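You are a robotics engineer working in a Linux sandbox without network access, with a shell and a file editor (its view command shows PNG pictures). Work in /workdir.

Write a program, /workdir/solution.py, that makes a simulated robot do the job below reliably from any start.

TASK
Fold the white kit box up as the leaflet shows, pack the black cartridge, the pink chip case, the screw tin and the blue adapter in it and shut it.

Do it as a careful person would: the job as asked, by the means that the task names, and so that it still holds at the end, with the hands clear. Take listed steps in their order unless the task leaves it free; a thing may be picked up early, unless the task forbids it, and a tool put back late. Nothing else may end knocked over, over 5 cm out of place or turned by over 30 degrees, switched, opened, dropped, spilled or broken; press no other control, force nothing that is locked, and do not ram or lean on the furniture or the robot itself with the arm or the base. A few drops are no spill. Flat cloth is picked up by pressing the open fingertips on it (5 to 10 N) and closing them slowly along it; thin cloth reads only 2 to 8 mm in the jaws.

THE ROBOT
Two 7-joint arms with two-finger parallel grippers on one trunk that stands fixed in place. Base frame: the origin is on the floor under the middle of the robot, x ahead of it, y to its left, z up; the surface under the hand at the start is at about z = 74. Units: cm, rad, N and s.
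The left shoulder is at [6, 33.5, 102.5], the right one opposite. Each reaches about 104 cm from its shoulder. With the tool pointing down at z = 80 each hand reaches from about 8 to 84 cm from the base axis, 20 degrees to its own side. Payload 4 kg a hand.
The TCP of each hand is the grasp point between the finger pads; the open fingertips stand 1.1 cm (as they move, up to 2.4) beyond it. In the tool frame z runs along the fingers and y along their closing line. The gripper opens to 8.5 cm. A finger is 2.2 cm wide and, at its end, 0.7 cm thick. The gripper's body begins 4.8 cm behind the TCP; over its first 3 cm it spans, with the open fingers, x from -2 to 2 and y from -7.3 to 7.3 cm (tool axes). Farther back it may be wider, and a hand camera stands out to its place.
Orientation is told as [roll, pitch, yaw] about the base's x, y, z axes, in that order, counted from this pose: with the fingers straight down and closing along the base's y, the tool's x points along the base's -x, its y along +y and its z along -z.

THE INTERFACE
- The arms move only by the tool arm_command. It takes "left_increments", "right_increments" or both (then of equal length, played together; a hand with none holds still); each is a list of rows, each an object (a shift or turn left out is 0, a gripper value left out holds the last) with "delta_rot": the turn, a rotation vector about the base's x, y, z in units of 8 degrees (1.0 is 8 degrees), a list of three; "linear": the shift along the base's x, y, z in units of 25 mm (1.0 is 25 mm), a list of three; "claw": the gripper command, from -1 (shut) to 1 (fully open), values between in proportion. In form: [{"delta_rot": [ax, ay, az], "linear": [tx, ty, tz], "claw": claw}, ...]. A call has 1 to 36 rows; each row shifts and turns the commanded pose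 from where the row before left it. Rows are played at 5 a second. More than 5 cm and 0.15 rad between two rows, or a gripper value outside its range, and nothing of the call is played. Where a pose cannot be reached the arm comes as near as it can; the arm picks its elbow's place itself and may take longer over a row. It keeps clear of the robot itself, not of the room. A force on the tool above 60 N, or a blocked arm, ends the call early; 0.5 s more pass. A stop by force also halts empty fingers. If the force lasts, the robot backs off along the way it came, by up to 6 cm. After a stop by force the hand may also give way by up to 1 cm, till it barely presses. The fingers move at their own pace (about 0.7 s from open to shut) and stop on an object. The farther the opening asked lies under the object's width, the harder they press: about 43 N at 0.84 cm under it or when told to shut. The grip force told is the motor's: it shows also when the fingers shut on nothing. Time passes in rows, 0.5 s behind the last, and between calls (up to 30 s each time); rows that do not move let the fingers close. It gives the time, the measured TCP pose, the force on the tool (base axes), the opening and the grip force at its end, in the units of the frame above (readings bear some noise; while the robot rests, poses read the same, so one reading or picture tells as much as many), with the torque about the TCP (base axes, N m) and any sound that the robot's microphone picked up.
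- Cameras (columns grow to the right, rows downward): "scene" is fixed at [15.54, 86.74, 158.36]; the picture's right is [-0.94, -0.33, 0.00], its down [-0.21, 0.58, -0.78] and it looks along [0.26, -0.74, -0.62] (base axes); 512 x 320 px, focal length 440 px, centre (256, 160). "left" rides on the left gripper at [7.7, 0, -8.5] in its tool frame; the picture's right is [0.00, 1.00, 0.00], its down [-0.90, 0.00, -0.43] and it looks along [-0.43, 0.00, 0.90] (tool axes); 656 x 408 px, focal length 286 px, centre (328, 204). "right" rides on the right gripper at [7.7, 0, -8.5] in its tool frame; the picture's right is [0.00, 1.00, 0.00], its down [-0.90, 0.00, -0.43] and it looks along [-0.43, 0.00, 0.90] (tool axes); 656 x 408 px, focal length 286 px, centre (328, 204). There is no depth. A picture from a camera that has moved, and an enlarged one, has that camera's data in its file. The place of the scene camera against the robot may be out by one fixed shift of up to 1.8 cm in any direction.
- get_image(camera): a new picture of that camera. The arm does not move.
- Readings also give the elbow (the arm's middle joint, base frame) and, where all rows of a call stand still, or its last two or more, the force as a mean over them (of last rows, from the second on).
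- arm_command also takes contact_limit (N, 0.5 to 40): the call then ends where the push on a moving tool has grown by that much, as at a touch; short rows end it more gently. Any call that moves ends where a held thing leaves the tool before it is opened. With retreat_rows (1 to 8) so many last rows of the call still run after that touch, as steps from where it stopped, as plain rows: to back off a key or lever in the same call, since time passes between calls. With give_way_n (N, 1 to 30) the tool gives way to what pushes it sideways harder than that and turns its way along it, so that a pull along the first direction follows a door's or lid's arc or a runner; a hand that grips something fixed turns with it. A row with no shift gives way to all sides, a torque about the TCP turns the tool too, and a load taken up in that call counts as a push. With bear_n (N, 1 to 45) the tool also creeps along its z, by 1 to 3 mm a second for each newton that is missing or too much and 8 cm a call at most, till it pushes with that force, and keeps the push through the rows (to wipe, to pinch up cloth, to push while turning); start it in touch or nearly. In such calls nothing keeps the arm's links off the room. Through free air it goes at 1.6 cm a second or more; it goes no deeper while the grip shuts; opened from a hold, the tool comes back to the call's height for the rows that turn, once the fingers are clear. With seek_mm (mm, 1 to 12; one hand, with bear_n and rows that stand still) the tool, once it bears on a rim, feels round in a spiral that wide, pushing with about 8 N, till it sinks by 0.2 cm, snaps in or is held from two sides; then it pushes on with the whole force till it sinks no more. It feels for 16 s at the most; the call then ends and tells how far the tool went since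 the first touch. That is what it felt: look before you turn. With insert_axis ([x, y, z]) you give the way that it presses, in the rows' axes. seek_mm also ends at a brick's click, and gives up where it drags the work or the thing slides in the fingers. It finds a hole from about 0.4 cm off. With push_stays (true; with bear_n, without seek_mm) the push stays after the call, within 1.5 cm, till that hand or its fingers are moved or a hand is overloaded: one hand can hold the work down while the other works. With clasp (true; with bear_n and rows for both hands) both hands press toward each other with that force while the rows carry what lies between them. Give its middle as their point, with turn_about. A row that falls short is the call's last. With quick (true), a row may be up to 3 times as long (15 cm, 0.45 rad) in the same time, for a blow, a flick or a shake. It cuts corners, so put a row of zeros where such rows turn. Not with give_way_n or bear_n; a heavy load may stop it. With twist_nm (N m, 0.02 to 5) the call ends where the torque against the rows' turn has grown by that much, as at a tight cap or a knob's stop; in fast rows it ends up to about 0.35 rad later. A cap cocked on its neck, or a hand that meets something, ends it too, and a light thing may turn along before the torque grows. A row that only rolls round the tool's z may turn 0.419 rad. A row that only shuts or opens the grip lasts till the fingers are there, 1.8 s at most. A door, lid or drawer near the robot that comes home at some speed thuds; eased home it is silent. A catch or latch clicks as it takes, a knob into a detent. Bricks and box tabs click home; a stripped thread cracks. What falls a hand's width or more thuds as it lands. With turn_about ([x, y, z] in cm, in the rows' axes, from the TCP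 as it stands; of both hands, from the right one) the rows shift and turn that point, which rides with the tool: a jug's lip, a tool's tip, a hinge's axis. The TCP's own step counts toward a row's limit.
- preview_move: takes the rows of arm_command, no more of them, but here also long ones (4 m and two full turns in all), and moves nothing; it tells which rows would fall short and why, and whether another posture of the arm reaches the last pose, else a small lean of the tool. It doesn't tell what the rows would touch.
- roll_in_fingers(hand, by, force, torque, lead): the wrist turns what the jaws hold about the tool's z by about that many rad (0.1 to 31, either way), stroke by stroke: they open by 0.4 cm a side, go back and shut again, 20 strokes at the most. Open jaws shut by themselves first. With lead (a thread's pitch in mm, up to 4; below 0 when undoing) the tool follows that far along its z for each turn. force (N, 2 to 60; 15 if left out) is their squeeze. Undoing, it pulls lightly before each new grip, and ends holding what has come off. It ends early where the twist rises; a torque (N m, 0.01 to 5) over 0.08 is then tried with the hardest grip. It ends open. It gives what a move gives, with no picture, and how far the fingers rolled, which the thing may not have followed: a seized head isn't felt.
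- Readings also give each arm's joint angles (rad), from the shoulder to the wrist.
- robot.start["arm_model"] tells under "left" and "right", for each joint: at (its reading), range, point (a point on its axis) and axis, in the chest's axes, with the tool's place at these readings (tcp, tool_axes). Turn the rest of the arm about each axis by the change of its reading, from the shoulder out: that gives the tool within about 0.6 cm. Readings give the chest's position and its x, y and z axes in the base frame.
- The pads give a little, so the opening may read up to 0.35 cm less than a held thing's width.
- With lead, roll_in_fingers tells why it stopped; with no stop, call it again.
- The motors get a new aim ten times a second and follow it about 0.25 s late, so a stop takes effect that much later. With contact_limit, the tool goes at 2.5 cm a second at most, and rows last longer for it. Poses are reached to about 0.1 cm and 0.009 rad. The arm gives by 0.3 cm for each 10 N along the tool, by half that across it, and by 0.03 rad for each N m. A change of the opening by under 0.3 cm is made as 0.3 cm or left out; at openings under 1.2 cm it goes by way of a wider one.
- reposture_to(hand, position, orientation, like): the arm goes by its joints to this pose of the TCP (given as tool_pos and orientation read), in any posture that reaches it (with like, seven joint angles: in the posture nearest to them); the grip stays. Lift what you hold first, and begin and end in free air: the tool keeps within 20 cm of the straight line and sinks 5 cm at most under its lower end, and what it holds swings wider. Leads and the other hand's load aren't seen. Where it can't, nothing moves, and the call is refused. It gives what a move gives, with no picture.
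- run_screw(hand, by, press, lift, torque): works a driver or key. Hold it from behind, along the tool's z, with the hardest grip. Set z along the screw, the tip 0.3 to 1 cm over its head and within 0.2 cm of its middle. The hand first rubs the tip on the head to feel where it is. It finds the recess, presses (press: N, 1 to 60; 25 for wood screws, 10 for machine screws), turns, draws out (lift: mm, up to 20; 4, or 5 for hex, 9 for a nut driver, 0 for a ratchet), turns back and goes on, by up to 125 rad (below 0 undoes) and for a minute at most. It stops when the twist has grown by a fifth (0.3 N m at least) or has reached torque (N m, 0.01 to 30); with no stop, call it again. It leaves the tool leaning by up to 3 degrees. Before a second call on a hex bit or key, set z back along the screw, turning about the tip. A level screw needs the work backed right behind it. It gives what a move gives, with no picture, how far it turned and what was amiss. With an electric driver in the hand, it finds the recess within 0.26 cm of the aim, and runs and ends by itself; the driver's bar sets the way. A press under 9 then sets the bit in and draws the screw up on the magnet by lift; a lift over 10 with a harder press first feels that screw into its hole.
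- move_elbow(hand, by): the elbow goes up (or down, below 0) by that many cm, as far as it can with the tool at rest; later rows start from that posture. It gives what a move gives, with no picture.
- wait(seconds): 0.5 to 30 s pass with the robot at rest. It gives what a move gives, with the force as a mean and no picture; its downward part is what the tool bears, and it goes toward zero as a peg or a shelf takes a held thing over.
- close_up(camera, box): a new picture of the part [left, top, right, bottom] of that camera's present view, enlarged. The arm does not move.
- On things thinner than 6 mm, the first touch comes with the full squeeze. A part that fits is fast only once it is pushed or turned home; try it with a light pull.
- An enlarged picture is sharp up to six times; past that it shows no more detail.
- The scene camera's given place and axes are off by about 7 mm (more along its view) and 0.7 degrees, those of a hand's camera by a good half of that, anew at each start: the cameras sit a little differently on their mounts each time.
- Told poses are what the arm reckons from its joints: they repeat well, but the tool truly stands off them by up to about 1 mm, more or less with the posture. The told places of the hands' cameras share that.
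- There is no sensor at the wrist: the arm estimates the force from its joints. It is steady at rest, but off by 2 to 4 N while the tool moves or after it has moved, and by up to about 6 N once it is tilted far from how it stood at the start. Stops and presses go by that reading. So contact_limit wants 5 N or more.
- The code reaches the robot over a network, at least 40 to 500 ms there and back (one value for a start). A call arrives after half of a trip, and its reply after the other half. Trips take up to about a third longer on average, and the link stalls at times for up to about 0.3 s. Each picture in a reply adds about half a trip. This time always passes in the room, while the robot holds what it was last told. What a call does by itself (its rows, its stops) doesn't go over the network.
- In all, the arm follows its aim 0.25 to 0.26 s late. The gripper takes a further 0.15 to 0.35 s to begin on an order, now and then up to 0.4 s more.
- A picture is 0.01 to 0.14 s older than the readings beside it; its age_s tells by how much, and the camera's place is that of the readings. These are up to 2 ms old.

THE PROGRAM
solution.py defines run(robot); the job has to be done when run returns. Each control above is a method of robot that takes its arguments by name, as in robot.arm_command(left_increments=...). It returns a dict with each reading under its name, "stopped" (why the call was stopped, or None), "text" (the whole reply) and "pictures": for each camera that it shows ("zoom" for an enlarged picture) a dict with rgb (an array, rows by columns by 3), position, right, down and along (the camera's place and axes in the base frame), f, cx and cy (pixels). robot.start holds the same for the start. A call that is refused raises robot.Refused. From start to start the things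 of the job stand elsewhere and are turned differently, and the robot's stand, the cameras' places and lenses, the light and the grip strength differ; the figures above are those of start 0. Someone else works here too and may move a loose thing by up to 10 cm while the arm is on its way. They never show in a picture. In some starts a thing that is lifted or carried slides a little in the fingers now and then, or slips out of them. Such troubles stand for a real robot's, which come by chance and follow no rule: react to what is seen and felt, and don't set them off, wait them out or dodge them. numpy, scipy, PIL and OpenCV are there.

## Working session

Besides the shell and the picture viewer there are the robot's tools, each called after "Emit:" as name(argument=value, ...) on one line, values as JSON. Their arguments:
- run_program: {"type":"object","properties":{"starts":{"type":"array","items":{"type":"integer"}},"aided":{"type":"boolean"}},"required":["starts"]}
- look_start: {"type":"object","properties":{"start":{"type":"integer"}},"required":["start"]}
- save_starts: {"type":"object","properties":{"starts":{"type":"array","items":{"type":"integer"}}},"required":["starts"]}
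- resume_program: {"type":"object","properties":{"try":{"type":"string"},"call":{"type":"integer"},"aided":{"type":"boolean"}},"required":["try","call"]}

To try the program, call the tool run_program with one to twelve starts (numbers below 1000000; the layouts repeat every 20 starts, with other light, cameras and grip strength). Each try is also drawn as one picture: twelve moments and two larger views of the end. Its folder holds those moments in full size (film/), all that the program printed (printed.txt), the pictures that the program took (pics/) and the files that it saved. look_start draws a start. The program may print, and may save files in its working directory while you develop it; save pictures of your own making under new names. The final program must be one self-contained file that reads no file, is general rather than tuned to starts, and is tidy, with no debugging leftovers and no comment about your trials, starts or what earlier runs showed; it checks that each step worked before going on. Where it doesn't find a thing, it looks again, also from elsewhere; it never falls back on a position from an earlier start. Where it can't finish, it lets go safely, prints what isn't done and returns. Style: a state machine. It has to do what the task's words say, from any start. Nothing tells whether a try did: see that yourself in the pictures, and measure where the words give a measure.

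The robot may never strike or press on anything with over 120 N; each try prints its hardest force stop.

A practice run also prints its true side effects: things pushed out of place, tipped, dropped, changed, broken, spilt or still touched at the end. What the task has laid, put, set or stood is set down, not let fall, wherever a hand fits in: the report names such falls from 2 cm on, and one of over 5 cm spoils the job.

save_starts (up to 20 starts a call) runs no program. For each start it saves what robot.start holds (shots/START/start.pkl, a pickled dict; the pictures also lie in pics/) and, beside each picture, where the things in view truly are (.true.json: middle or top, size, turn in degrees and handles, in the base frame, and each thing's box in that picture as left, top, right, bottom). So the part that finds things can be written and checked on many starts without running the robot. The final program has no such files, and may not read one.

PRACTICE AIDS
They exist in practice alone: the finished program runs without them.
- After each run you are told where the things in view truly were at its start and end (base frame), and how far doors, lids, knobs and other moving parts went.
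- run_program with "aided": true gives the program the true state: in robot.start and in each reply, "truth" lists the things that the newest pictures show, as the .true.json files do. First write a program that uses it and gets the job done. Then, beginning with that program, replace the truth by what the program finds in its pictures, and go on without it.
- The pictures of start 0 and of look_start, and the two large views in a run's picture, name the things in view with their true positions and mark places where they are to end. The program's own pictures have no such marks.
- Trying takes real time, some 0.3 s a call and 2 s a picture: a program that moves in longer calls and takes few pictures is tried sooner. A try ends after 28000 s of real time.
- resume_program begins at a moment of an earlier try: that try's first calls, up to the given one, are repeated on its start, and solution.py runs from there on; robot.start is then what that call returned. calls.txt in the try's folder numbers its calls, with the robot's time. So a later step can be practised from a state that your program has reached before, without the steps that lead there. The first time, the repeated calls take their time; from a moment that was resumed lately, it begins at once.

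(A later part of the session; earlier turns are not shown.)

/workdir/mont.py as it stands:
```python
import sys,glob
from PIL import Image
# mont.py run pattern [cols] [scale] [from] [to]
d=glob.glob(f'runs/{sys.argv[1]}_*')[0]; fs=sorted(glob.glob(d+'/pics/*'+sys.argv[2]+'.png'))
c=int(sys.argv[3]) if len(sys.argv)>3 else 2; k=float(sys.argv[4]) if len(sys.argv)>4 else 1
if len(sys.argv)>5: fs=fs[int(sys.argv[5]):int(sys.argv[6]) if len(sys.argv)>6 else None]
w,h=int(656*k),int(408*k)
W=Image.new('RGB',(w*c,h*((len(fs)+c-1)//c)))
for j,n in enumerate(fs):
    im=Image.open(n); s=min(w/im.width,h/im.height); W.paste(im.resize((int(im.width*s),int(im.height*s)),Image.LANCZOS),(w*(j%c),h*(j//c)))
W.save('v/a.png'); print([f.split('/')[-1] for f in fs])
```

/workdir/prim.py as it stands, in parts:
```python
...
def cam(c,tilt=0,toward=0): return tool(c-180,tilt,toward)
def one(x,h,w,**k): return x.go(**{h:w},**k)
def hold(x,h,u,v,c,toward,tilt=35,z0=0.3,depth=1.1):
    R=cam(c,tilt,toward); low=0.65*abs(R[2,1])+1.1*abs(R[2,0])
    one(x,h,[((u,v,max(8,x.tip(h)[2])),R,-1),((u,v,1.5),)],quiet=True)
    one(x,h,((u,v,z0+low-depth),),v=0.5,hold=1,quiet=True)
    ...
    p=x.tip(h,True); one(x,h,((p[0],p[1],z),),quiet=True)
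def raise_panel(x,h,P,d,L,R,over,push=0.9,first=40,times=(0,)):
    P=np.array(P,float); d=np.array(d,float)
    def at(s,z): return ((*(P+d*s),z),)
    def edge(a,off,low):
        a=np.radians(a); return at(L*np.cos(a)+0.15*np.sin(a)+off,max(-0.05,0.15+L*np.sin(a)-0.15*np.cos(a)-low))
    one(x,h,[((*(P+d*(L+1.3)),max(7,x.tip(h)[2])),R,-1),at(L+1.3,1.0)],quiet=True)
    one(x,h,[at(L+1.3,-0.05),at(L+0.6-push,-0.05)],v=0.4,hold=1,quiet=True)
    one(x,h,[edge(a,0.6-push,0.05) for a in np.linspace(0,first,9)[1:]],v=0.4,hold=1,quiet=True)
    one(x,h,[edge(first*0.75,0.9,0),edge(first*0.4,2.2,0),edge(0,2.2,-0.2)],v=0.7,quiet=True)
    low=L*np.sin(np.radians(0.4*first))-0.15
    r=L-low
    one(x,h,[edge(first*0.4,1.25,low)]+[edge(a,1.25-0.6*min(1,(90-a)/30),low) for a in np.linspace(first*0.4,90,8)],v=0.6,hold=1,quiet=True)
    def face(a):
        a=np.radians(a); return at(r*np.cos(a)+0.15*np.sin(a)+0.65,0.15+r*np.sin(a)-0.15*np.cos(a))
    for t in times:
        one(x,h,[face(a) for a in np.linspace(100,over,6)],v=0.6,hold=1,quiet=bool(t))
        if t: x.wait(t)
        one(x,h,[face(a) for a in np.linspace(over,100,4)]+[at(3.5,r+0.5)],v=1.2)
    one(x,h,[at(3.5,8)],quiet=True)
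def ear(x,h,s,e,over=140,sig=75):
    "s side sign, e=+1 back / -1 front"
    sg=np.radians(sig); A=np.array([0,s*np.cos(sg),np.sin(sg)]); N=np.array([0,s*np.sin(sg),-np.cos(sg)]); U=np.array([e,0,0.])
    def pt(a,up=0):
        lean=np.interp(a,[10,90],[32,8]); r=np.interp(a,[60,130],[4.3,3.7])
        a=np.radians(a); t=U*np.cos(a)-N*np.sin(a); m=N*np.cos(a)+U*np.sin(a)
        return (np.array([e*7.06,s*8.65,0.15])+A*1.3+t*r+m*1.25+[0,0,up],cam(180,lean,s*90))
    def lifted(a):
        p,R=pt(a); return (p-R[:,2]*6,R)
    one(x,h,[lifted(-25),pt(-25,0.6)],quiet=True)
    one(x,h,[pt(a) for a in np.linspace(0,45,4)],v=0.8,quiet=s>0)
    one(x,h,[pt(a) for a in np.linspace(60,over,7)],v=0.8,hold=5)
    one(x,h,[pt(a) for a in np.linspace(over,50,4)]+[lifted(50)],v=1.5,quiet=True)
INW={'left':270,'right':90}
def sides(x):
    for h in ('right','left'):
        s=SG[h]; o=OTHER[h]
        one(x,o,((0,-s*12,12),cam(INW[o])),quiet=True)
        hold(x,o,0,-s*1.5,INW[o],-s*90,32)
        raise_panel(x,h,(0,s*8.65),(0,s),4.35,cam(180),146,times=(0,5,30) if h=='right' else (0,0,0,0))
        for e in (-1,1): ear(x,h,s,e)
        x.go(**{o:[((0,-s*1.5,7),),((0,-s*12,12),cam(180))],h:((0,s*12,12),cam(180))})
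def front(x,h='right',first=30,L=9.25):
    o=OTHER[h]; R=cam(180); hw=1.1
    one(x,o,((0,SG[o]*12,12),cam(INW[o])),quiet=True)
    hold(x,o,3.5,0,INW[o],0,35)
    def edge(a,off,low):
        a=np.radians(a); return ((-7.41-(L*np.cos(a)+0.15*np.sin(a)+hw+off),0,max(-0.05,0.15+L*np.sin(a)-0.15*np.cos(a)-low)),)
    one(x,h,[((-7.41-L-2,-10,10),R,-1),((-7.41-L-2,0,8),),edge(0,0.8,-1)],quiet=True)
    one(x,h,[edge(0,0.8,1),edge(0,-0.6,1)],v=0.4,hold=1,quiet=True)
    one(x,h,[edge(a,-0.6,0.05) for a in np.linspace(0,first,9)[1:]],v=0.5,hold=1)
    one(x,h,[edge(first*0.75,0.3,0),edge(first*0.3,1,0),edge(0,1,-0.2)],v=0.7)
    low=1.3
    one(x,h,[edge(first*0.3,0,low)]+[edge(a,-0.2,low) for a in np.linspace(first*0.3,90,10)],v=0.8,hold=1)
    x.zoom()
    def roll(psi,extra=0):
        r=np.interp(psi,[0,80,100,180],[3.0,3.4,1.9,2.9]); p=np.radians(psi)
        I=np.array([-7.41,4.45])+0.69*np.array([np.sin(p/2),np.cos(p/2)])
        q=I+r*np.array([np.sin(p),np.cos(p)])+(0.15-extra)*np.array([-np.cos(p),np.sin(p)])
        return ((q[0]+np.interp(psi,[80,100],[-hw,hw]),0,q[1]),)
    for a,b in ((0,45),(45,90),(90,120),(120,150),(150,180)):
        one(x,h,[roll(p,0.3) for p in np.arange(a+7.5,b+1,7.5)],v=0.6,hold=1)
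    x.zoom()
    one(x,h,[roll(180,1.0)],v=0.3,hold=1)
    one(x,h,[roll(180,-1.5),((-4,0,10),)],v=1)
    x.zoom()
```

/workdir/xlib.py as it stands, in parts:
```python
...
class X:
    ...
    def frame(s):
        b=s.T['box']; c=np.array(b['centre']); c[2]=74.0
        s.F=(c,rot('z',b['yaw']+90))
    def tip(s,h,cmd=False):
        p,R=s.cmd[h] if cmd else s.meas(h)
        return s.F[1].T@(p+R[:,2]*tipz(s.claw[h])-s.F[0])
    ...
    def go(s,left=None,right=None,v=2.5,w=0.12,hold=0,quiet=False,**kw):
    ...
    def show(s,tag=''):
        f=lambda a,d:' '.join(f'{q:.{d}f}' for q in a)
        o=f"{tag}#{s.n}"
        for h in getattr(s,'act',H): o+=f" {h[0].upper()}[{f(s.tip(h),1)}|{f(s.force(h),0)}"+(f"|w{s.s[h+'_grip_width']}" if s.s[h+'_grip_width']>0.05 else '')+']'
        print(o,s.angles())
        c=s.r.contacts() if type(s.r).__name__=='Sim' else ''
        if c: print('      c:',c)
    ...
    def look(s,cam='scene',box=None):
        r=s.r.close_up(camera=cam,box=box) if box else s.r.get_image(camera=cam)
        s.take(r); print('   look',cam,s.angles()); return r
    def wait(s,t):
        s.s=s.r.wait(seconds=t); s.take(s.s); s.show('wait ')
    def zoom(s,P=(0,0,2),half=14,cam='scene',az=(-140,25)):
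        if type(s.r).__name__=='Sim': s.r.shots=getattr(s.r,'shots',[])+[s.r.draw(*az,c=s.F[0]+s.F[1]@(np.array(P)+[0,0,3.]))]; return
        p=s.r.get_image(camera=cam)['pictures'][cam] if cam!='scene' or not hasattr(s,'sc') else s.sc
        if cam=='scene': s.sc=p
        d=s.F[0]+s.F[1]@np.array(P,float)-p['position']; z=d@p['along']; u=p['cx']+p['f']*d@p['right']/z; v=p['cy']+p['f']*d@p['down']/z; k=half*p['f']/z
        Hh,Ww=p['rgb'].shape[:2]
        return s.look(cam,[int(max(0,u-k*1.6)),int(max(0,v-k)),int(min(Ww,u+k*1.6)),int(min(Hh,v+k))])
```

View /workdir/start0/pics/000_scene.png

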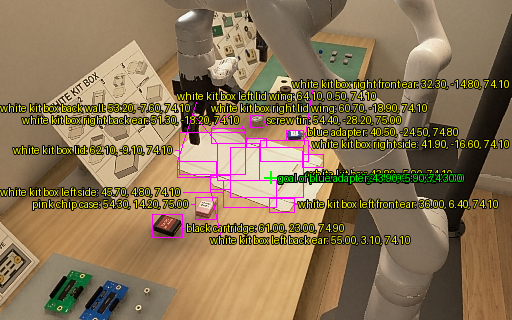

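Emit:
run_program(starts=[2], aided=true)

```text
start 2: the program ran to its end; ended at 224 s after 72 calls; force stops 0; side effects: none; picture: runs/012_start2/film.png
truly, at the start (base frame, cm): white kit box middle [40.0, 1.7, 74.1], turned -70.0 degrees; black cartridge middle [42.4, 26.7, 74.9], turned -58.0 degrees; white kit box inside top [40.1, 1.7, 74.3], turned -70.0 degrees; pink chip case middle [55.3, 27.5, 75.0], turned -51.0 degrees; screw tin middle [43.1, -23.8, 75.0], turned 172.0 degrees; blue adapter middle [32.4, -21.6, 74.8], turned 5.0 degrees; white kit box right side middle [43.6, -8.5, 74.1], turned to 0.0 degrees (shut 90.0, open 0.0); white kit box right back ear middle [52.6, -5.3, 74.1], turned to 0.0 degrees (shut 90.0, open 0.0); white kit box right front ear middle [34.4, -11.8, 74.1], turned to -0.0 degrees (shut 90.0, open 0.0); joystick cover middle [44.5, -38.0, 76.3], turned -88.0 degrees; white kit box right lid wing middle [61.1, -1.2, 74.1], turned to 0.0 degrees (shut 90.0, open 0.0); white kit box left back ear middle [45.3, 15.0, 74.1], turned to 0.0 degrees (shut 90.0, open 0.0); white kit box left lid wing middle [54.5, 17.3, 74.1], turned to 0.0 degrees (shut 90.0, open 0.0); white kit box back wall middle [49.0, 4.9, 74.1], turned to -0.0 degrees (shut 90.0, open 0.0); white kit box left side middle [36.3, 11.9, 74.1], turned to 0.0 degrees (shut 90.0, open 0.0); fire button middle [32.5, -34.5, 75.4], turned -90.0 degrees
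truly, at the end (base frame, cm): white kit box middle [40.3, 1.8, 74.2], turned -70.0 degrees; black cartridge middle [42.4, 26.7, 74.9], turned -58.0 degrees; white kit box inside top [40.5, 1.8, 74.3], turned -70.0 degrees; pink chip case middle [55.3, 27.5, 75.0], turned -51.0 degrees; screw tin middle [43.1, -23.8, 75.0], turned 172.0 degrees; blue adapter middle [32.4, -21.6, 74.8], turned 5.0 degrees; white kit box back wall middle [49.3, 5.0, 74.1], turned to 0.0 degrees (shut 90.0, open 0.0); white kit box right back ear middle [49.8, -2.1, 76.8], turned to 77.7 degrees (shut 90.0, open 0.0); white kit box left back ear middle [45.6, 15.2, 74.3], turned to 0.1 degrees (shut 90.0, open 0.0); white kit box right front ear middle [35.3, -7.1, 76.9], turned to 76.6 degrees (shut 90.0, open 0.0); white kit box lid middle [57.9, 8.1, 74.1], turned to 0.0 degrees (shut 90.0, open 0.0); white kit box front wall middle [31.3, -1.5, 74.2], turned to 0.0 degrees (shut 90.0, open 0.0); white kit box left side middle [36.7, 12.0, 74.3], turned to 5.2 degrees (shut 90.0, open 0.0); white kit box right side middle [43.5, -6.9, 76.3], turned to 75.7 degrees (shut 90.0, open 0.0); white kit box wall top middle [29.0, -2.3, 74.2], turned to -0.0 degrees (shut 90.0, open 0.0); white kit box left lid wing middle [54.8, 17.4, 74.1], turned to -0.0 degrees (shut 90.0, open 0.0)
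truly, parts that move: white kit box right side turns from 90 (shut) to 0 (open) degrees: 0 at the start, 0 to 137.9 on the way, 75.7 at the end; white kit box right back ear turns from 90 (shut) to 0 (open) degrees: 0 at the start, -7.2 to 144.4 on the way, 77.7 at the end; white kit box right front ear turns from 90 (shut) to 0 (open) degrees: -0 at the start, -7.2 to 142.6 on the way, 76.6 at the end; white kit box right lid wing turns from 90 (shut) to 0 (open) degrees: 0 at the start, 0 to 0 on the way, 0 at the end; white kit box left back ear turns from 90 (shut) to 0 (open) degrees: 0 at the start, 0 to 0.1 on the way, 0.1 at the end; white kit box left lid wing turns from 90 (shut) to 0 (open) degrees: 0 at the start, 0 to 0 on the way, -0 at the end; white kit box back wall turns from 90 (shut) to 0 (open) degrees: -0 at the start, -0 to 0.1 on the way, 0 at the end; white kit box left side turns from 90 (shut) to 0 (open) degrees: 0 at the start, 0 to 5.2 on the way, 5.2 at the end
0.0 0.1 y-70 t0)
wait #16 R[-0.1 -6.9 2.4|-0 -3 5] SR=138 fr=-7 br=-7 box(0.0 0.0 0.1 y-70 t0)
#17 R[-0.1 -12.2 3.9|-1 -1 2] SR=82 fr=-1 br=-1 box(0.0 0.0 0.1 y-70 t0)
#20 R[-11.1 -6.9 2.0|-3 -0 2] SR=86 fr=42 br=-1 box(-0.0 -0.1 0.1 y-70 t0)
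#21 R[-5.2 -5.7 2.4|-2 0 3] SR=78 fr=143 br=-1 box(-0.0 -0.1 0.1 y-70 t0)
#24 R[10.9 -6.9 2.0|-2 -3 3] SR=85 fr=77 br=45 box(0.1 -0.1 0.1 y-70 t0)
#25 R[4.9 -5.8 2.3|0 -2 2] SR=78 fr=77 br=144 box(0.1 -0.1 0.1 y-70 t0)
#27 L[0.1 12.1 12.0|-1 -0 -3] R[-0.1 -12.0 12.0|-0 -2 2] SR=76 fr=77 br=78 box(-0.0 -0.1 0.1 y-70 t0)
#36 L[0.1 6.8 2.0|-0 2 1] SL=5 SR=76 fr=77 br=78 box(0.1 -0.0 0.1 y-70 t0)
#37 L[0.1 12.3 3.7|-0 -0 -1] SL=5 SR=76 fr=77 br=78 box(0.1 -0.0 0.1 y-70 t0)
#38 L[0.1 6.8 2.1|-1 0 0] SL=5 SR=76 fr=77 br=78 box(0.1 -0.0 0.1 y-70 t0)
#39 L[0.2 12.2 3.8|-1 2 -2] SL=5 SR=76 fr=77 br=78 box(0.1 -0.0 0.1 y-70 t0)
#40 L[0.2 6.8 2.1|-2 -0 -1] SL=5 SR=76 fr=77 br=78 box(0.1 -0.0 0.1 y-70 t0)
#41 L[0.2 12.2 3.8|0 -1 -1] SL=5 SR=76 fr=77 br=78 box(0.1 -0.0 0.1 y-70 t0)
#42 L[0.2 6.8 2.1|0 2 -1] SL=5 SR=76 fr=77 br=78 box(0.1 -0.0 0.1 y-70 t0)
#43 L[0.3 12.3 3.8|-1 0 -2] SL=5 SR=76 fr=77 br=78 box(0.1 -0.0 0.1 y-70 t0)
  ! ['left hand out of reach, approached as far as the arm can: row 4 (row 4: joint 4 at its end (1 is at the shoulder); short by 2.2 cm and 0.105 rad)']
#47 L[-0.7 8.1 7.8|-3 0 -1] SL=5 SR=76 fr=77 br=78 box(0.1 -0.0 0.1 y-70 t0)
#51 L[9.3 8.0 7.9|1 -0 -1] SL=5 SR=76 fr=77 br=78 box(0.1 -0.0 0.1 y-70 t0)
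#53 L[4.3 14.2 17.6|0 1 0] R[-0.1 -12.0 12.0|0 0 1] SL=5 SR=76 fr=77 br=78 box(0.1 -0.0 0.1 y-70 t0)
#59 R[-16.1 -0.0 4.6|-1 3 1] SL=5 fr=77 br=78 box(0.3 -0.0 0.2 y-70 t0)
#60 R[-18.9 -0.1 0.2|-1 -1 1] SL=5 fr=77 br=78 box(0.3 -0.0 0.2 y-70 t0)
#61 R[-8.6 -0.1 8.1|1 -1 1] SL=5 fr=77 br=78 box(0.3 -0.0 0.2 y-70 t0)
   look scene SL=5 fr=77 br=78 box(0.3 -0.0 0.2 y-70 t0)
#63 R[-6.0 -0.0 7.2|-0 -0 1] SL=5 SR=76 fr=77 br=78 box(0.3 -0.0 0.2 y-70 t0)
#64 R[-4.4 -0.0 4.7|0 -0 3] SL=5 SR=76 fr=77 br=78 box(0.3 -0.0 0.2 y-70 t0)
#65 R[-4.1 0.0 3.5|1 1 1] SL=5 SR=76 fr=77 br=78 box(0.3 -0.0 0.2 y-70 t0)
#66 R[-4.7 -0.1 2.3|1 2 2] SR=76 fr=77 br=78 box(0.3 -0.0 0.2 y-70 t0)
#67 R[-5.9 -0.0 1.6|0 -0 2] SR=76 fr=77 br=78 box(0.3 -0.0 0.2 y-70 t0)
   look scene SR=76 fr=77 br=78 box(0.3 -0.0 0.2 y-70 t0)
#69 R[-6.5 -0.0 1.5|-0 0 1] SR=76 fr=77 br=78 box(0.3 -0.0 0.2 y-70 t0)
#70 R[-4.1 -0.1 10.0|-1 0 2] SL=5 SR=76 fr=77 br=78 box(0.3 -0.0 0.2 y-70 t0)
   look scene SL=5 SR=76 fr=77 br=78 box(0.3 -0.0 0.2 y-70 t0)
```

```bash
cd /workdir && head -22 runs/012_start2/printed.txt; python3 mont.py 012 zoom 3 0.7
```

```text
#10 R[-0.0 -6.9 2.4|-2 -4 7] SR=137 fr=-4 br=-4 box(0.0 0.0 0.1 y-70 t0)
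#11 R[-0.1 -12.2 3.9|2 1 0] SR=71 fr=-1 br=-1 box(0.0 0.0 0.1 y-70 t0)
wait #13 R[0.0 -6.7 2.5|1 -1 9] SR=138 fr=-7 br=-7 box(0.0 0.0 0.1 y-70 t0)
#14 R[-0.1 -12.2 3.9|-1 -1 2] SR=81 fr=-1 br=-1 box(0.0 0.0 0.1 y-70 t0)
wait #16 R[-0.1 -6.9 2.4|-0 -3 5] SR=138 fr=-7 br=-7 box(0.0 0.0 0.1 y-70 t0)
#17 R[-0.1 -12.2 3.9|-1 -1 2] SR=82 fr=-1 br=-1 box(0.0 0.0 0.1 y-70 t0)
#20 R[-11.1 -6.9 2.0|-3 -0 2] SR=86 fr=42 br=-1 box(-0.0 -0.1 0.1 y-70 t0)
#21 R[-5.2 -5.7 2.4|-2 0 3] SR=78 fr=143 br=-1 box(-0.0 -0.1 0.1 y-70 t0)
#24 R[10.9 -6.9 2.0|-2 -3 3] SR=85 fr=77 br=45 box(0.1 -0.1 0.1 y-70 t0)
#25 R[4.9 -5.8 2.3|0 -2 2] SR=78 fr=77 br=144 box(0.1 -0.1 0.1 y-70 t0)
#27 L[0.1 12.1 12.0|-1 -0 -3] R[-0.1 -12.0 12.0|-0 -2 2] SR=76 fr=77 br=78 box(-0.0 -0.1 0.1 y-70 t0)
#36 L[0.1 6.8 2.0|-0 2 1] SL=5 SR=76 fr=77 br=78 box(0.1 -0.0 0.1 y-70 t0)
#37 L[0.1 12.3 3.7|-0 -0 -1] SL=5 SR=76 fr=77 br=78 box(0.1 -0.0 0.1 y-70 t0)
#38 L[0.1 6.8 2.1|-1 0 0] SL=5 SR=76 fr=77 br=78 box(0.1 -0.0 0.1 y-70 t0)
#39 L[0.2 12.2 3.8|-1 2 -2] SL=5 SR=76 fr=77 br=78 box(0.1 -0.0 0.1 y-70 t0)
#40 L[0.2 6.8 2.1|-2 -0 -1] SL=5 SR=76 fr=77 br=78 box(0.1 -0.0 0.1 y-70 t0)
#41 L[0.2 12.2 3.8|0 -1 -1] SL=5 SR=76 fr=77 br=78 box(0.1 -0.0 0.1 y-70 t0)
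#42 L[0.2 6.8 2.1|0 2 -1] SL=5 SR=76 fr=77 br=78 box(0.1 -0.0 0.1 y-70 t0)
#43 L[0.3 12.3 3.8|-1 0 -2] SL=5 SR=76 fr=77 br=78 box(0.1 -0.0 0.1 y-70 t0)
  ! ['left hand out of reach, approached as far as the arm can: row 4 (row 4: joint 4 at its end (1 is at the shoulder); short by 2.2 cm and 0.105 rad)']
#47 L[-0.7 8.1 7.8|-3 0 -1] SL=5 SR=76 fr=77 br=78 box(0.1 -0.0 0.1 y-70 t0)
#51 L[9.3 8.0 7.9|1 -0 -1] SL=5 SR=76 fr=77 br=78 box(0.1 -0.0 0.1 y-70 t0)
['087_zoom.png', '093_zoom.png', '097_zoom.png']
```

View /workdir/runs/012_start2/film.png

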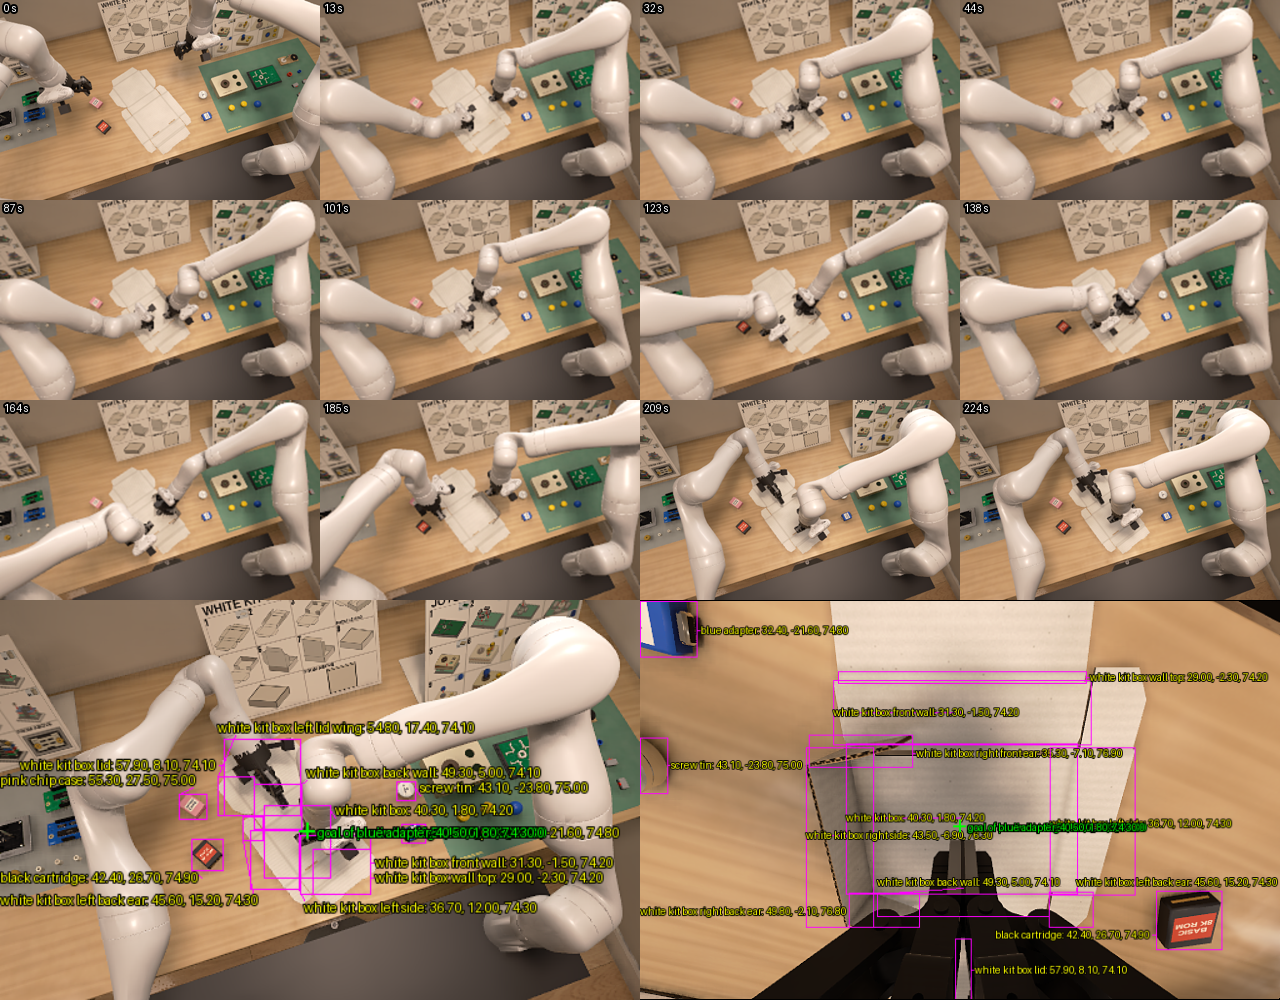

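```bash
cd /workdir
sed -n 25,40p runs/012_start2/calls.txt | cut -c1-150
cat > e.py <<'E'
def run(robot):
    x=X(robot); x.wait(0.5); x.look(); x.frame()
    h,o,s='left','right',1
    one(x,o,((0,-s*12,12),cam(INW[o])),quiet=True)
    hold(x,o,0,-s*1.5,INW[o],-s*90,32); x.show('hold')
    P=np.array((0,s*8.65)); d=np.array((0,s)); L=4.35; R=cam(180)
    def at(s,z): return ((*(P+d*s),z),)
    def edge(a,off,low):
        a=np.radians(a); return at(L*np.cos(a)+0.15*np.sin(a)+off,max(-0.05,0.15+L*np.sin(a)-0.15*np.cos(a)-low))
    one(x,h,[((*(P+d*(L+1.5)),max(7,x.tip(h)[2])),R,-1),at(L+1.5,1.0)],quiet=True)
    for z in (0.3,0.1,-0.1,-0.3): one(x,h,[at(L+1.5,z)],v=0.4,hold=2); print('   ',x.tip(h))
    for p in (0,0.3,0.6,0.9,1.2,1.5):
        x.go(left=at(L+0.6-p,-0.1),right=(None,),v=0.4,hold=2)
    for a in (3,6,10,20,30,40):
        x.go(left=edge(a,0.6-1.5,0.05),right=(None,),v=0.4,hold=1)
    one(x,h,[edge(30,0.9,0),edge(16,2.2,0),edge(0,2.2,-0.2)],v=0.7)
E
./mk e.py
```

```text
25 100.8 s arm_command
26 103.8 s arm_command
27 108.4 s arm_command
28 111.9 s arm_command
29 114.8 s arm_command
30 116.6 s arm_command
31 118.5 s arm_command
32 120.9 s arm_command
33 123.5 s arm_command
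34 125.8 s arm_command
35 129.9 s arm_command
36 132.3 s arm_command
37 134.5 s arm_command
38 137.6 s arm_command
39 139.8 s arm_command
40 143.0 s arm_command
```

Emit:
resume_program(try="012_start2", call=27, aided=true)

```text
start 2: the program ran to its end; ended at 145 s after 23 calls; force stops 0; side effects: kit box is still touched; picture: runs/013_start2/film.png
truly, at the start (base frame, cm): white kit box middle [40.0, 1.7, 74.1], turned -70.0 degrees; black cartridge middle [42.4, 26.7, 74.9], turned -58.0 degrees; white kit box inside top [40.1, 1.7, 74.3], turned -70.0 degrees; pink chip case middle [55.3, 27.5, 75.0], turned -51.0 degrees; screw tin middle [43.1, -23.8, 75.0], turned 172.0 degrees; blue adapter middle [32.4, -21.6, 74.8], turned 5.0 degrees; white kit box right side middle [43.6, -8.5, 74.1], turned to 0.0 degrees (shut 90.0, open 0.0); white kit box right back ear middle [52.6, -5.3, 74.1], turned to 0.0 degrees (shut 90.0, open 0.0); white kit box right front ear middle [34.4, -11.8, 74.1], turned to -0.0 degrees (shut 90.0, open 0.0); joystick cover middle [44.5, -38.0, 76.3], turned -88.0 degrees; white kit box right lid wing middle [61.1, -1.2, 74.1], turned to 0.0 degrees (shut 90.0, open 0.0); white kit box left back ear middle [45.3, 15.0, 74.1], turned to 0.0 degrees (shut 90.0, open 0.0); white kit box left lid wing middle [54.5, 17.3, 74.1], turned to 0.0 degrees (shut 90.0, open 0.0); white kit box back wall middle [49.0, 4.9, 74.1], turned to -0.0 degrees (shut 90.0, open 0.0); white kit box left side middle [36.3, 11.9, 74.1], turned to 0.0 degrees (shut 90.0, open 0.0); fire button middle [32.5, -34.5, 75.4], turned -90.0 degrees
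truly, at the end (base frame, cm): white kit box middle [40.2, 1.5, 74.1], turned -70.0 degrees; black cartridge middle [42.4, 26.7, 74.9], turned -58.0 degrees; white kit box inside top [40.3, 1.5, 74.3], turned -70.0 degrees; pink chip case middle [55.3, 27.5, 75.0], turned -51.0 degrees; screw tin middle [43.1, -23.8, 75.0], turned 172.0 degrees; blue adapter middle [32.4, -21.6, 74.8], turned 5.0 degrees; white kit box left side middle [36.5, 11.5, 74.8], turned to 17.7 degrees (shut 90.0, open 0.0); white kit box right side middle [43.3, -7.2, 76.2], turned to 75.7 degrees (shut 90.0, open 0.0); white kit box right back ear middle [49.7, -2.4, 76.8], turned to 77.8 degrees (shut 90.0, open 0.0); white kit box right front ear middle [35.2, -7.4, 76.9], turned to 76.7 degrees (shut 90.0, open 0.0); white kit box back wall middle [49.2, 4.8, 74.1], turned to 0.1 degrees (shut 90.0, open 0.0); white kit box front wall middle [31.2, -1.8, 74.2], turned to 0.0 degrees (shut 90.0, open 0.0); white kit box left front ear middle [27.3, 8.2, 74.8], turned to 0.0 degrees (shut 90.0, open 0.0); white kit box left back ear middle [45.5, 14.8, 74.8], turned to 0.1 degrees (shut 90.0, open 0.0); white kit box wall top middle [28.9, -2.7, 74.2], turned to -0.0 degrees (shut 90.0, open 0.0); white kit box inner wall middle [26.6, -3.5, 74.2], turned to -0.0 degrees (shut 90.0, open 0.0)
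truly, parts that move: white kit box right side turns from 90 (shut) to 0 (open) degrees: 0 at the start, 0 to 137.9 on the way, 75.7 at the end; white kit box right back ear turns from 90 (shut) to 0 (open) degrees: 0 at the start, -7.2 to 144.4 on the way, 77.8 at the end; white kit box right front ear turns from 90 (shut) to 0 (open) degrees: -0 at the start, -7.2 to 142.6 on the way, 76.7 at the end; white kit box right lid wing turns from 90 (shut) to 0 (open) degrees: 0 at the start, 0 to 0 on the way, -0 at the end; white kit box left back ear turns from 90 (shut) to 0 (open) degrees: 0 at the start, 0 to 0.1 on the way, 0.1 at the end; white kit box left lid wing turns from 90 (shut) to 0 (open) degrees: 0 at the start, 0 to 0 on the way, 0 at the end; white kit box back wall turns from 90 (shut) to 0 (open) degrees: -0 at the start, -0 to 0.1 on the way, 0.1 at the end; white kit box left side turns from 90 (shut) to 0 (open) degrees: 0 at the start, 0 to 43 on the way, 17.7 at the end
wait #1 L[35.9 13.1 85.9|-1 -0 -3] R[44.0 -9.6 86.0|0 -2 2] SR=76 fr=77 br=78 box(40.0 1.6 74.1 y-70 t0)
   look scene SR=76 fr=77 br=78 box(40.0 1.6 74.1 y-70 t0)
hold#5 R[0.1 -1.5 0.8|-6 -6 27] SR=76 fr=77 br=78 box(0.0 0.0 0.1 y-70 t0)
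#7 L[-0.0 14.5 0.3|-2 1 1] SR=76 fr=77 br=78 box(0.0 0.1 0.1 y-70 t0)
    [-0.03 14.52  0.31]
#8 L[-0.1 14.5 0.1|-1 1 1] SR=76 fr=77 br=78 box(0.0 0.1 0.1 y-70 t0)
    [-0.06 14.51  0.12]
#9 L[-0.1 14.5 -0.0|-1 1 3] SR=76 fr=77 br=78 box(0.1 0.1 0.1 y-70 t0)
    [-0.07 14.51 -0.01]
#10 L[-0.1 14.5 -0.0|-3 2 9] SR=76 fr=77 br=78 box(0.1 0.1 0.1 y-70 t0)
    [-0.07 14.5  -0.01]
#11 L[-0.0 13.7 -0.0|-1 7 4] R[0.1 -1.5 0.8|-6 -5 27] SR=76 fr=77 br=78 box(0.1 0.1 0.1 y-70 t0)
#12 L[-0.0 13.6 -0.0|0 8 5] R[0.1 -1.5 0.8|-6 -5 27] SR=76 fr=77 br=78 box(0.1 0.1 0.1 y-70 t0)
#13 L[-0.0 13.5 -0.0|-0 12 6] R[0.1 -1.5 0.8|-6 -5 27] SR=76 fr=77 br=78 box(0.1 0.1 0.1 y-70 t0)
#14 L[0.0 13.5 -0.0|-1 16 7] R[0.1 -1.5 0.8|-6 -5 27] SR=76 fr=77 br=78 box(0.1 0.1 0.1 y-70 t0)
#15 L[0.0 13.4 -0.0|-0 19 8] R[0.1 -1.5 0.8|-6 -6 27] SR=76 fr=77 br=78 box(0.1 0.1 0.1 y-70 t0)
#16 L[0.0 13.4 -0.0|-1 22 9] R[0.1 -1.5 0.8|-6 -6 27] SR=76 fr=77 br=78 box(0.1 -0.0 0.1 y-70 t0)
#17 L[-0.1 13.3 0.0|-1 19 -0] R[0.2 -1.6 0.8|-6 -7 27] SR=76 fr=77 br=78 box(0.1 -0.1 0.1 y-70 t0)
#18 L[-0.0 13.2 0.2|-0 20 -0] R[0.2 -1.7 0.8|-6 -8 27] SL=3 SR=76 fr=77 br=78 box(0.1 -0.1 0.1 y-70 t0)
#19 L[-0.0 13.2 0.5|1 19 -1] R[0.2 -1.7 0.8|-6 -8 27] SL=7 SR=76 fr=77 br=78 box(0.2 -0.2 0.1 y-70 t0)
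#20 L[-0.0 13.0 1.2|0 17 -0] R[0.2 -1.7 0.8|-6 -8 27] SL=17 SR=76 fr=77 br=78 box(0.2 -0.2 0.1 y-70 t0)
#21 L[-0.0 12.6 2.1|-1 15 1] R[0.2 -1.7 0.8|-6 -9 27] SL=30 SR=76 fr=77 br=78 box(0.2 -0.2 0.1 y-70 t0)
#22 L[-0.0 12.1 2.9|0 15 3] R[0.2 -1.7 0.8|-6 -9 27] SL=43 SR=76 fr=77 br=78 box(0.2 -0.2 0.1 y-70 t0)
#23 L[-0.1 15.2 0.2|-1 -0 -1] SL=18 SR=76 fr=77 br=78 box(0.2 -0.2 0.1 y-70 t0)
```

```bash
cd /workdir && python3 - <<'E'
s=open('prim.py').read()
s=s.replace("def hold(x,h,u,v,c,toward,tilt=35,z0=0.3,depth=1.1):","def hold(x,h,u,v,c,toward,tilt=35,z0=0.3,depth=1.3):")
s=s.replace("push=0.9,first=40","push=1.4,first=38")
s=s.replace("cam(180),146,times=(0,5,30) if h=='right' else (0,0,0,0))","cam(180),157,times=(4,))")
s=s.replace("lean=np.interp(a,[10,90],[32,8])","lean=np.interp(a,[10,90],[12,0])")
s=s.replace("def ear(x,h,s,e,over=140,sig=75):","def ear(x,h,s,e,over=145,sig=84):")
s=s.replace("one(x,h,[pt(a) for a in np.linspace(0,45,4)],v=0.8,quiet=s>0)","one(x,h,[pt(a) for a in np.linspace(0,45,4)],v=0.8,quiet=True)")
s=s.replace("v=0.8,hold=5)","v=0.8,hold=12)")
open('prim.py','w').write(s)
E
cat > e.py <<'E'
def run(robot):
    x=X(robot); x.frame()
    x.go(left=((0,14,12),cam(180),-1),right=((0,-14,12),cam(180),-1),quiet=True)
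    sides(x); x.zoom()
E
./mk e.py; python3 lsim.py "box=(40,2,20)"
```

```text
wait #11 R[0.0 -6.7 2.3|0 -7 17] SR=138 fr=-2 br=-2 box(0.0 0.3 0.1 y-70 t0)
      c: box/La pad:30 box/Lb pad:29 Ra pad/table:41 box/R front ear:32 box/R back ear:35 front wall/R front ear:9 back wall/R back ear:10
#12 R[-0.0 -12.1 3.9|-0 0 -0] SR=71 box(0.0 0.3 0.1 y-70 t0)
      c: box/R front ear:27 box/R back ear:29 front wall/R front ear:8 back wall/R back ear:9
#16 R[-4.8 -5.6 1.8|-1 1 0] SR=68 fr=145 box(0.0 0.3 0.1 y-70 t0)
#20 R[4.8 -5.6 1.8|1 1 0] SR=68 fr=75 br=145 box(0.0 0.3 0.1 y-70 t0)
#22 L[0.0 12.0 12.0|0 -0 -0] R[-0.0 -12.0 12.0|-0 0 -0] SR=71 fr=75 br=75 box(0.0 0.3 0.1 y-70 t0)
wait #32 L[0.0 6.8 2.3|0 7 18] SL=139 SR=71 fl=-2 fr=75 bl=-2 br=75 box(0.0 -0.2 0.1 y-70 t0)
      c: Lb pad/table:28 box/L front ear:35 box/L back ear:39 front wall/L front ear:10 back wall/L back ear:11
#33 L[0.0 12.1 3.9|0 -0 -0] SL=71 SR=71 fr=75 br=75 box(0.0 -0.2 0.1 y-70 t0)
      c: box/L front ear:30 box/L back ear:33 front wall/L front ear:9 back wall/L back ear:10
#37 L[-4.8 5.6 1.8|-1 -1 0] SL=68 SR=71 fl=144 fr=75 br=75 box(0.0 -0.2 0.1 y-70 t0)
#41 L[4.8 5.6 1.8|1 -1 0] SL=68 SR=71 fl=75 fr=75 bl=144 br=75 box(0.0 -0.2 0.1 y-70 t0)
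#43 L[-0.0 12.0 12.0|-0 0 -0] R[0.0 -12.0 12.0|0 0 -0] SL=72 SR=71 fl=75 fr=75 bl=75 br=75 box(0.0 -0.2 0.1 y-70 t0)
```

Emit:
run_program(starts=[2], aided=true)

```text
start 2: the program ran to its end; ended at 140 s after 45 calls; force stops 0; side effects: none; picture: runs/014_start2/film.png
truly, at the start (base frame, cm): white kit box middle [40.0, 1.7, 74.1], turned -70.0 degrees; black cartridge middle [42.4, 26.7, 74.9], turned -58.0 degrees; white kit box inside top [40.1, 1.7, 74.3], turned -70.0 degrees; pink chip case middle [55.3, 27.5, 75.0], turned -51.0 degrees; screw tin middle [43.1, -23.8, 75.0], turned 172.0 degrees; blue adapter middle [32.4, -21.6, 74.8], turned 5.0 degrees; white kit box right side middle [43.6, -8.5, 74.1], turned to 0.0 degrees (shut 90.0, open 0.0); white kit box right back ear middle [52.6, -5.3, 74.1], turned to 0.0 degrees (shut 90.0, open 0.0); white kit box right front ear middle [34.4, -11.8, 74.1], turned to -0.0 degrees (shut 90.0, open 0.0); joystick cover middle [44.5, -38.0, 76.3], turned -88.0 degrees; white kit box right lid wing middle [61.1, -1.2, 74.1], turned to 0.0 degrees (shut 90.0, open 0.0); white kit box left back ear middle [45.3, 15.0, 74.1], turned to 0.0 degrees (shut 90.0, open 0.0); white kit box left lid wing middle [54.5, 17.3, 74.1], turned to 0.0 degrees (shut 90.0, open 0.0); white kit box back wall middle [49.0, 4.9, 74.1], turned to -0.0 degrees (shut 90.0, open 0.0); white kit box left side middle [36.3, 11.9, 74.1], turned to 0.0 degrees (shut 90.0, open 0.0); fire button middle [32.5, -34.5, 75.4], turned -90.0 degrees
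truly, at the end (base frame, cm): white kit box middle [40.1, 1.7, 74.1], turned -70.0 degrees; black cartridge middle [42.4, 26.7, 74.9], turned -58.0 degrees; white kit box inside top [40.3, 1.7, 74.3], turned -70.0 degrees; pink chip case middle [55.3, 27.5, 75.0], turned -51.0 degrees; screw tin middle [43.1, -23.8, 75.0], turned 172.0 degrees; blue adapter middle [32.4, -21.6, 74.8], turned 5.0 degrees; white kit box left side middle [37.0, 10.3, 76.3], turned to 77.3 degrees (shut 90.0, open 0.0); white kit box right side middle [43.2, -6.9, 76.3], turned to 78.1 degrees (shut 90.0, open 0.0); white kit box left back ear middle [44.8, 10.5, 76.8], turned to 82.5 degrees (shut 90.0, open 0.0); white kit box left front ear middle [31.0, 5.3, 76.8], turned to 83.0 degrees (shut 90.0, open 0.0); white kit box right front ear middle [35.3, -6.9, 76.8], turned to 81.8 degrees (shut 90.0, open 0.0); white kit box right back ear middle [49.4, -2.1, 76.7], turned to 81.3 degrees (shut 90.0, open 0.0); white kit box front wall middle [31.1, -1.6, 74.2], turned to 0.0 degrees (shut 90.0, open 0.0); white kit box back wall middle [49.1, 4.9, 74.2], turned to 0.0 degrees (shut 90.0, open 0.0); white kit box wall top middle [28.8, -2.4, 74.2], turned to -0.0 degrees (shut 90.0, open 0.0); white kit box inner wall middle [26.5, -3.3, 74.2], turned to -0.0 degrees (shut 90.0, open 0.0)
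truly, parts that move: white kit box right side turns from 90 (shut) to 0 (open) degrees: 0 at the start, 0 to 144.4 on the way, 78.1 at the end; white kit box right back ear turns from 90 (shut) to 0 (open) degrees: 0 at the start, -23.1 to 145.2 on the way, 81.3 at the end; white kit box right front ear turns from 90 (shut) to 0 (open) degrees: -0 at the start, -23.1 to 146.2 on the way, 81.8 at the end; white kit box right lid wing turns from 90 (shut) to 0 (open) degrees: 0 at the start, 0 to 0 on the way, -0 at the end; white kit box left back ear turns from 90 (shut) to 0 (open) degrees: 0 at the start, -25.9 to 147.4 on the way, 82.5 at the end; white kit box left lid wing turns from 90 (shut) to 0 (open) degrees: 0 at the start, 0 to 0 on the way, 0 at the end; white kit box back wall turns from 90 (shut) to 0 (open) degrees: -0 at the start, -0 to 0.2 on the way, 0 at the end; white kit box left side turns from 90 (shut) to 0 (open) degrees: 0 at the start, 0 to 145.4 on the way, 77.3 at the end
wait #11 R[0.1 -6.6 2.0|-3 -3 9] SR=144 fr=-23 br=-23 box(0.0 0.0 0.1 y-70 t0)
#12 R[-0.1 -12.2 3.9|-1 1 2] SR=84 fr=-9 br=-9 box(0.0 0.0 0.1 y-70 t0)
#16 R[-4.8 -5.7 1.8|-1 1 1] SR=79 fr=146 br=-9 box(0.0 0.0 0.1 y-70 t0)
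#20 R[4.8 -5.6 1.7|1 1 1] SR=80 fr=82 br=145 box(0.1 -0.1 0.1 y-70 t0)
#22 L[0.1 12.1 12.0|1 0 -0] R[0.0 -12.1 11.9|-1 -1 1] SR=78 fr=82 br=81 box(0.1 -0.1 0.1 y-70 t0)
wait #32 L[0.1 6.4 2.0|-2 7 9] SL=145 SR=78 fl=-26 fr=82 bl=-26 br=81 box(0.1 -0.1 0.1 y-70 t0)
#33 L[0.1 12.2 3.8|0 -0 -2] SL=84 SR=78 fl=-10 fr=82 bl=-10 br=81 box(0.1 -0.1 0.1 y-70 t0)
#37 L[-4.7 5.8 1.7|-1 -1 -1] SL=79 SR=78 fl=148 fr=82 bl=-10 br=81 box(0.1 -0.0 0.1 y-70 t0)
#41 L[4.8 5.7 1.6|0 1 -1] SL=78 SR=78 fl=83 fr=82 bl=147 br=81 box(0.2 -0.1 0.1 y-70 t0)
#43 L[0.1 12.1 11.8|1 2 -1] R[0.0 -12.1 11.9|-1 0 2] SL=77 SR=78 fl=83 fr=82 bl=82 br=81 box(0.1 -0.0 0.1 y-70 t0)
   look scene SL=77 SR=78 fl=83 fr=82 bl=82 br=81 box(0.1 -0.0 0.1 y-70 t0)
```

```bash
cd /workdir
python3 - <<'E'
s=open('prim.py').read()
s=s.replace("hold(x,o,3.5,0,INW[o],0,35)","hold(x,o,3.5,0,INW[o],0,35); x.show('hold')")
s=s.replace("one(x,h,[edge(0,0.8,1),edge(0,-0.6,1)],v=0.4,hold=1,quiet=True)","one(x,h,[edge(0,0.8,1),edge(0,-1.1,1)],v=0.4,hold=1)")
s=s.replace("one(x,h,[edge(a,-0.6,0.05) for a in np.linspace(0,first,9)[1:]],v=0.5,hold=1)","one(x,h,[edge(a,-1.1+0.4*a/first,0.05) for a in np.linspace(0,first,9)[1:]],v=0.5,hold=1)")
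open('prim.py','w').write(s)
E
cat > e.py <<'E'
def run(robot):
    x=X(robot); x.look(); x.frame()
    front(x)
E
./mk e.py
```

```text
(no output)
```

Emit:
resume_program(try="014_start2", call=43, aided=true)

```text
start 2: the program ran to its end; ended at 184 s after 20 calls; force stops 0; side effects: kit box is still touched; picture: runs/015_start2/film.png
truly, at the start (base frame, cm): white kit box middle [40.0, 1.7, 74.1], turned -70.0 degrees; black cartridge middle [42.4, 26.7, 74.9], turned -58.0 degrees; white kit box inside top [40.1, 1.7, 74.3], turned -70.0 degrees; pink chip case middle [55.3, 27.5, 75.0], turned -51.0 degrees; screw tin middle [43.1, -23.8, 75.0], turned 172.0 degrees; blue adapter middle [32.4, -21.6, 74.8], turned 5.0 degrees; white kit box right side middle [43.6, -8.5, 74.1], turned to 0.0 degrees (shut 90.0, open 0.0); white kit box right back ear middle [52.6, -5.3, 74.1], turned to 0.0 degrees (shut 90.0, open 0.0); white kit box right front ear middle [34.4, -11.8, 74.1], turned to -0.0 degrees (shut 90.0, open 0.0); joystick cover middle [44.5, -38.0, 76.3], turned -88.0 degrees; white kit box right lid wing middle [61.1, -1.2, 74.1], turned to 0.0 degrees (shut 90.0, open 0.0); white kit box left back ear middle [45.3, 15.0, 74.1], turned to 0.0 degrees (shut 90.0, open 0.0); white kit box left lid wing middle [54.5, 17.3, 74.1], turned to 0.0 degrees (shut 90.0, open 0.0); white kit box back wall middle [49.0, 4.9, 74.1], turned to -0.0 degrees (shut 90.0, open 0.0); white kit box left side middle [36.3, 11.9, 74.1], turned to 0.0 degrees (shut 90.0, open 0.0); fire button middle [32.5, -34.5, 75.4], turned -90.0 degrees
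truly, at the end (base frame, cm): white kit box middle [40.5, 1.6, 74.1], turned -70.0 degrees; black cartridge middle [42.4, 26.7, 74.9], turned -58.0 degrees; white kit box inside top [40.6, 1.7, 74.3], turned -70.0 degrees; pink chip case middle [55.3, 27.5, 75.0], turned -51.0 degrees; screw tin middle [43.1, -23.8, 75.0], turned 172.0 degrees; blue adapter middle [32.4, -21.6, 74.8], turned 5.0 degrees; white kit box back wall middle [49.5, 4.9, 74.1], turned to 0.2 degrees (shut 90.0, open 0.0); white kit box left back ear middle [45.1, 10.5, 76.8], turned to 82.5 degrees (shut 90.0, open 0.0); white kit box right back ear middle [49.8, -2.2, 76.7], turned to 81.3 degrees (shut 90.0, open 0.0); white kit box left side middle [37.4, 10.2, 76.3], turned to 77.2 degrees (shut 90.0, open 0.0); white kit box right side middle [43.6, -6.9, 76.3], turned to 78.1 degrees (shut 90.0, open 0.0); white kit box left front ear middle [31.3, 5.2, 76.8], turned to 82.9 degrees (shut 90.0, open 0.0); white kit box right front ear middle [35.6, -7.0, 76.8], turned to 81.7 degrees (shut 90.0, open 0.0); white kit box front wall middle [31.5, -1.6, 74.2], turned to 0.5 degrees (shut 90.0, open 0.0); white kit box lid middle [58.0, 7.9, 74.2], turned to -0.2 degrees (shut 90.0, open 0.0); white kit box wall top middle [29.1, -2.5, 74.2], turned to -0.5 degrees (shut 90.0, open 0.0)
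truly, parts that move: white kit box right side turns from 90 (shut) to 0 (open) degrees: 0 at the start, 0 to 144.4 on the way, 78.1 at the end; white kit box right back ear turns from 90 (shut) to 0 (open) degrees: 0 at the start, -23.1 to 145.2 on the way, 81.3 at the end; white kit box right front ear turns from 90 (shut) to 0 (open) degrees: -0 at the start, -23.1 to 146.2 on the way, 81.7 at the end; white kit box right lid wing turns from 90 (shut) to 0 (open) degrees: 0 at the start, 0 to 0 on the way, -0 at the end; white kit box left back ear turns from 90 (shut) to 0 (open) degrees: 0 at the start, -25.9 to 147.4 on the way, 82.5 at the end; white kit box left lid wing turns from 90 (shut) to 0 (open) degrees: 0 at the start, 0 to 0 on the way, 0 at the end; white kit box back wall turns from 90 (shut) to 0 (open) degrees: -0 at the start, -0 to 0.2 on the way, 0.2 at the end; white kit box left side turns from 90 (shut) to 0 (open) degrees: 0 at the start, 0 to 145.4 on the way, 77.2 at the end
   look scene SL=77 SR=78 fl=83 fr=82 bl=82 br=81 box(40.1 1.7 74.1 y-70 t0)
hold#4 L[3.4 -0.0 0.4|0 5 19] SL=77 SR=78 fl=83 fr=82 bl=82 br=81 box(0.0 0.0 0.1 y-70 t0)
#6 R[-17.4 -0.0 -0.0|-16 1 8] SL=77 SR=78 fl=83 fr=82 bl=82 br=81 box(0.3 -0.1 0.1 y-70 t0)
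#7 R[-15.8 -0.0 4.6|1 -2 1] SL=77 SR=78 fl=83 fr=82 bl=82 br=81 T=-1 box(0.4 -0.1 0.1 y-70 t0)
#8 R[-18.7 -0.0 0.1|0 -1 1] SL=77 SR=78 fl=83 fr=82 bl=82 br=81 T=-1 box(0.3 -0.2 0.1 y-70 t0)
#9 R[-8.3 0.0 8.0|-1 -1 2] SL=77 SR=78 fl=83 fr=82 bl=82 br=81 T=-1 box(0.3 -0.2 0.1 y-70 t0)
   look scene SL=77 SR=78 fl=83 fr=82 bl=82 br=81 T=-1 box(0.3 -0.2 0.1 y-70 t0)
#11 R[-5.7 -0.0 7.2|-2 1 2] SL=77 SR=78 fl=83 fr=82 bl=82 br=81 box(0.3 -0.2 0.1 y-70 t0)
#12 R[-4.2 0.0 4.7|0 -1 1] SL=77 SR=78 fl=83 fr=82 bl=82 br=81 box(0.3 -0.2 0.1 y-70 t0)
#13 R[-3.8 0.0 3.4|-0 -0 2] SL=77 SR=78 fl=83 fr=82 bl=82 br=81 box(0.3 -0.2 0.1 y-70 t0)
#14 R[-4.4 -0.0 2.3|0 -0 2] SL=77 SR=78 fl=83 fr=82 bl=82 br=81 box(0.3 -0.2 0.1 y-70 t0)
#15 R[-5.6 0.0 1.5|-0 1 1] SL=77 SR=78 fl=83 fr=82 bl=82 br=81 box(0.3 -0.2 0.1 y-70 t0)
   look scene SL=77 SR=78 fl=83 fr=82 bl=82 br=81 box(0.3 -0.2 0.1 y-70 t0)
#17 R[-6.3 0.0 1.5|-0 2 1] SL=77 SR=78 fl=83 fr=82 bl=82 br=81 box(0.3 -0.2 0.1 y-70 t0)
#18 R[-3.9 -0.0 10.0|-1 -1 1] SL=77 SR=78 fl=83 fr=82 bl=82 br=81 box(0.3 -0.2 0.1 y-70 t0)
   look scene SL=77 SR=78 fl=83 fr=82 bl=82 br=81 box(0.3 -0.2 0.1 y-70 t0)
```

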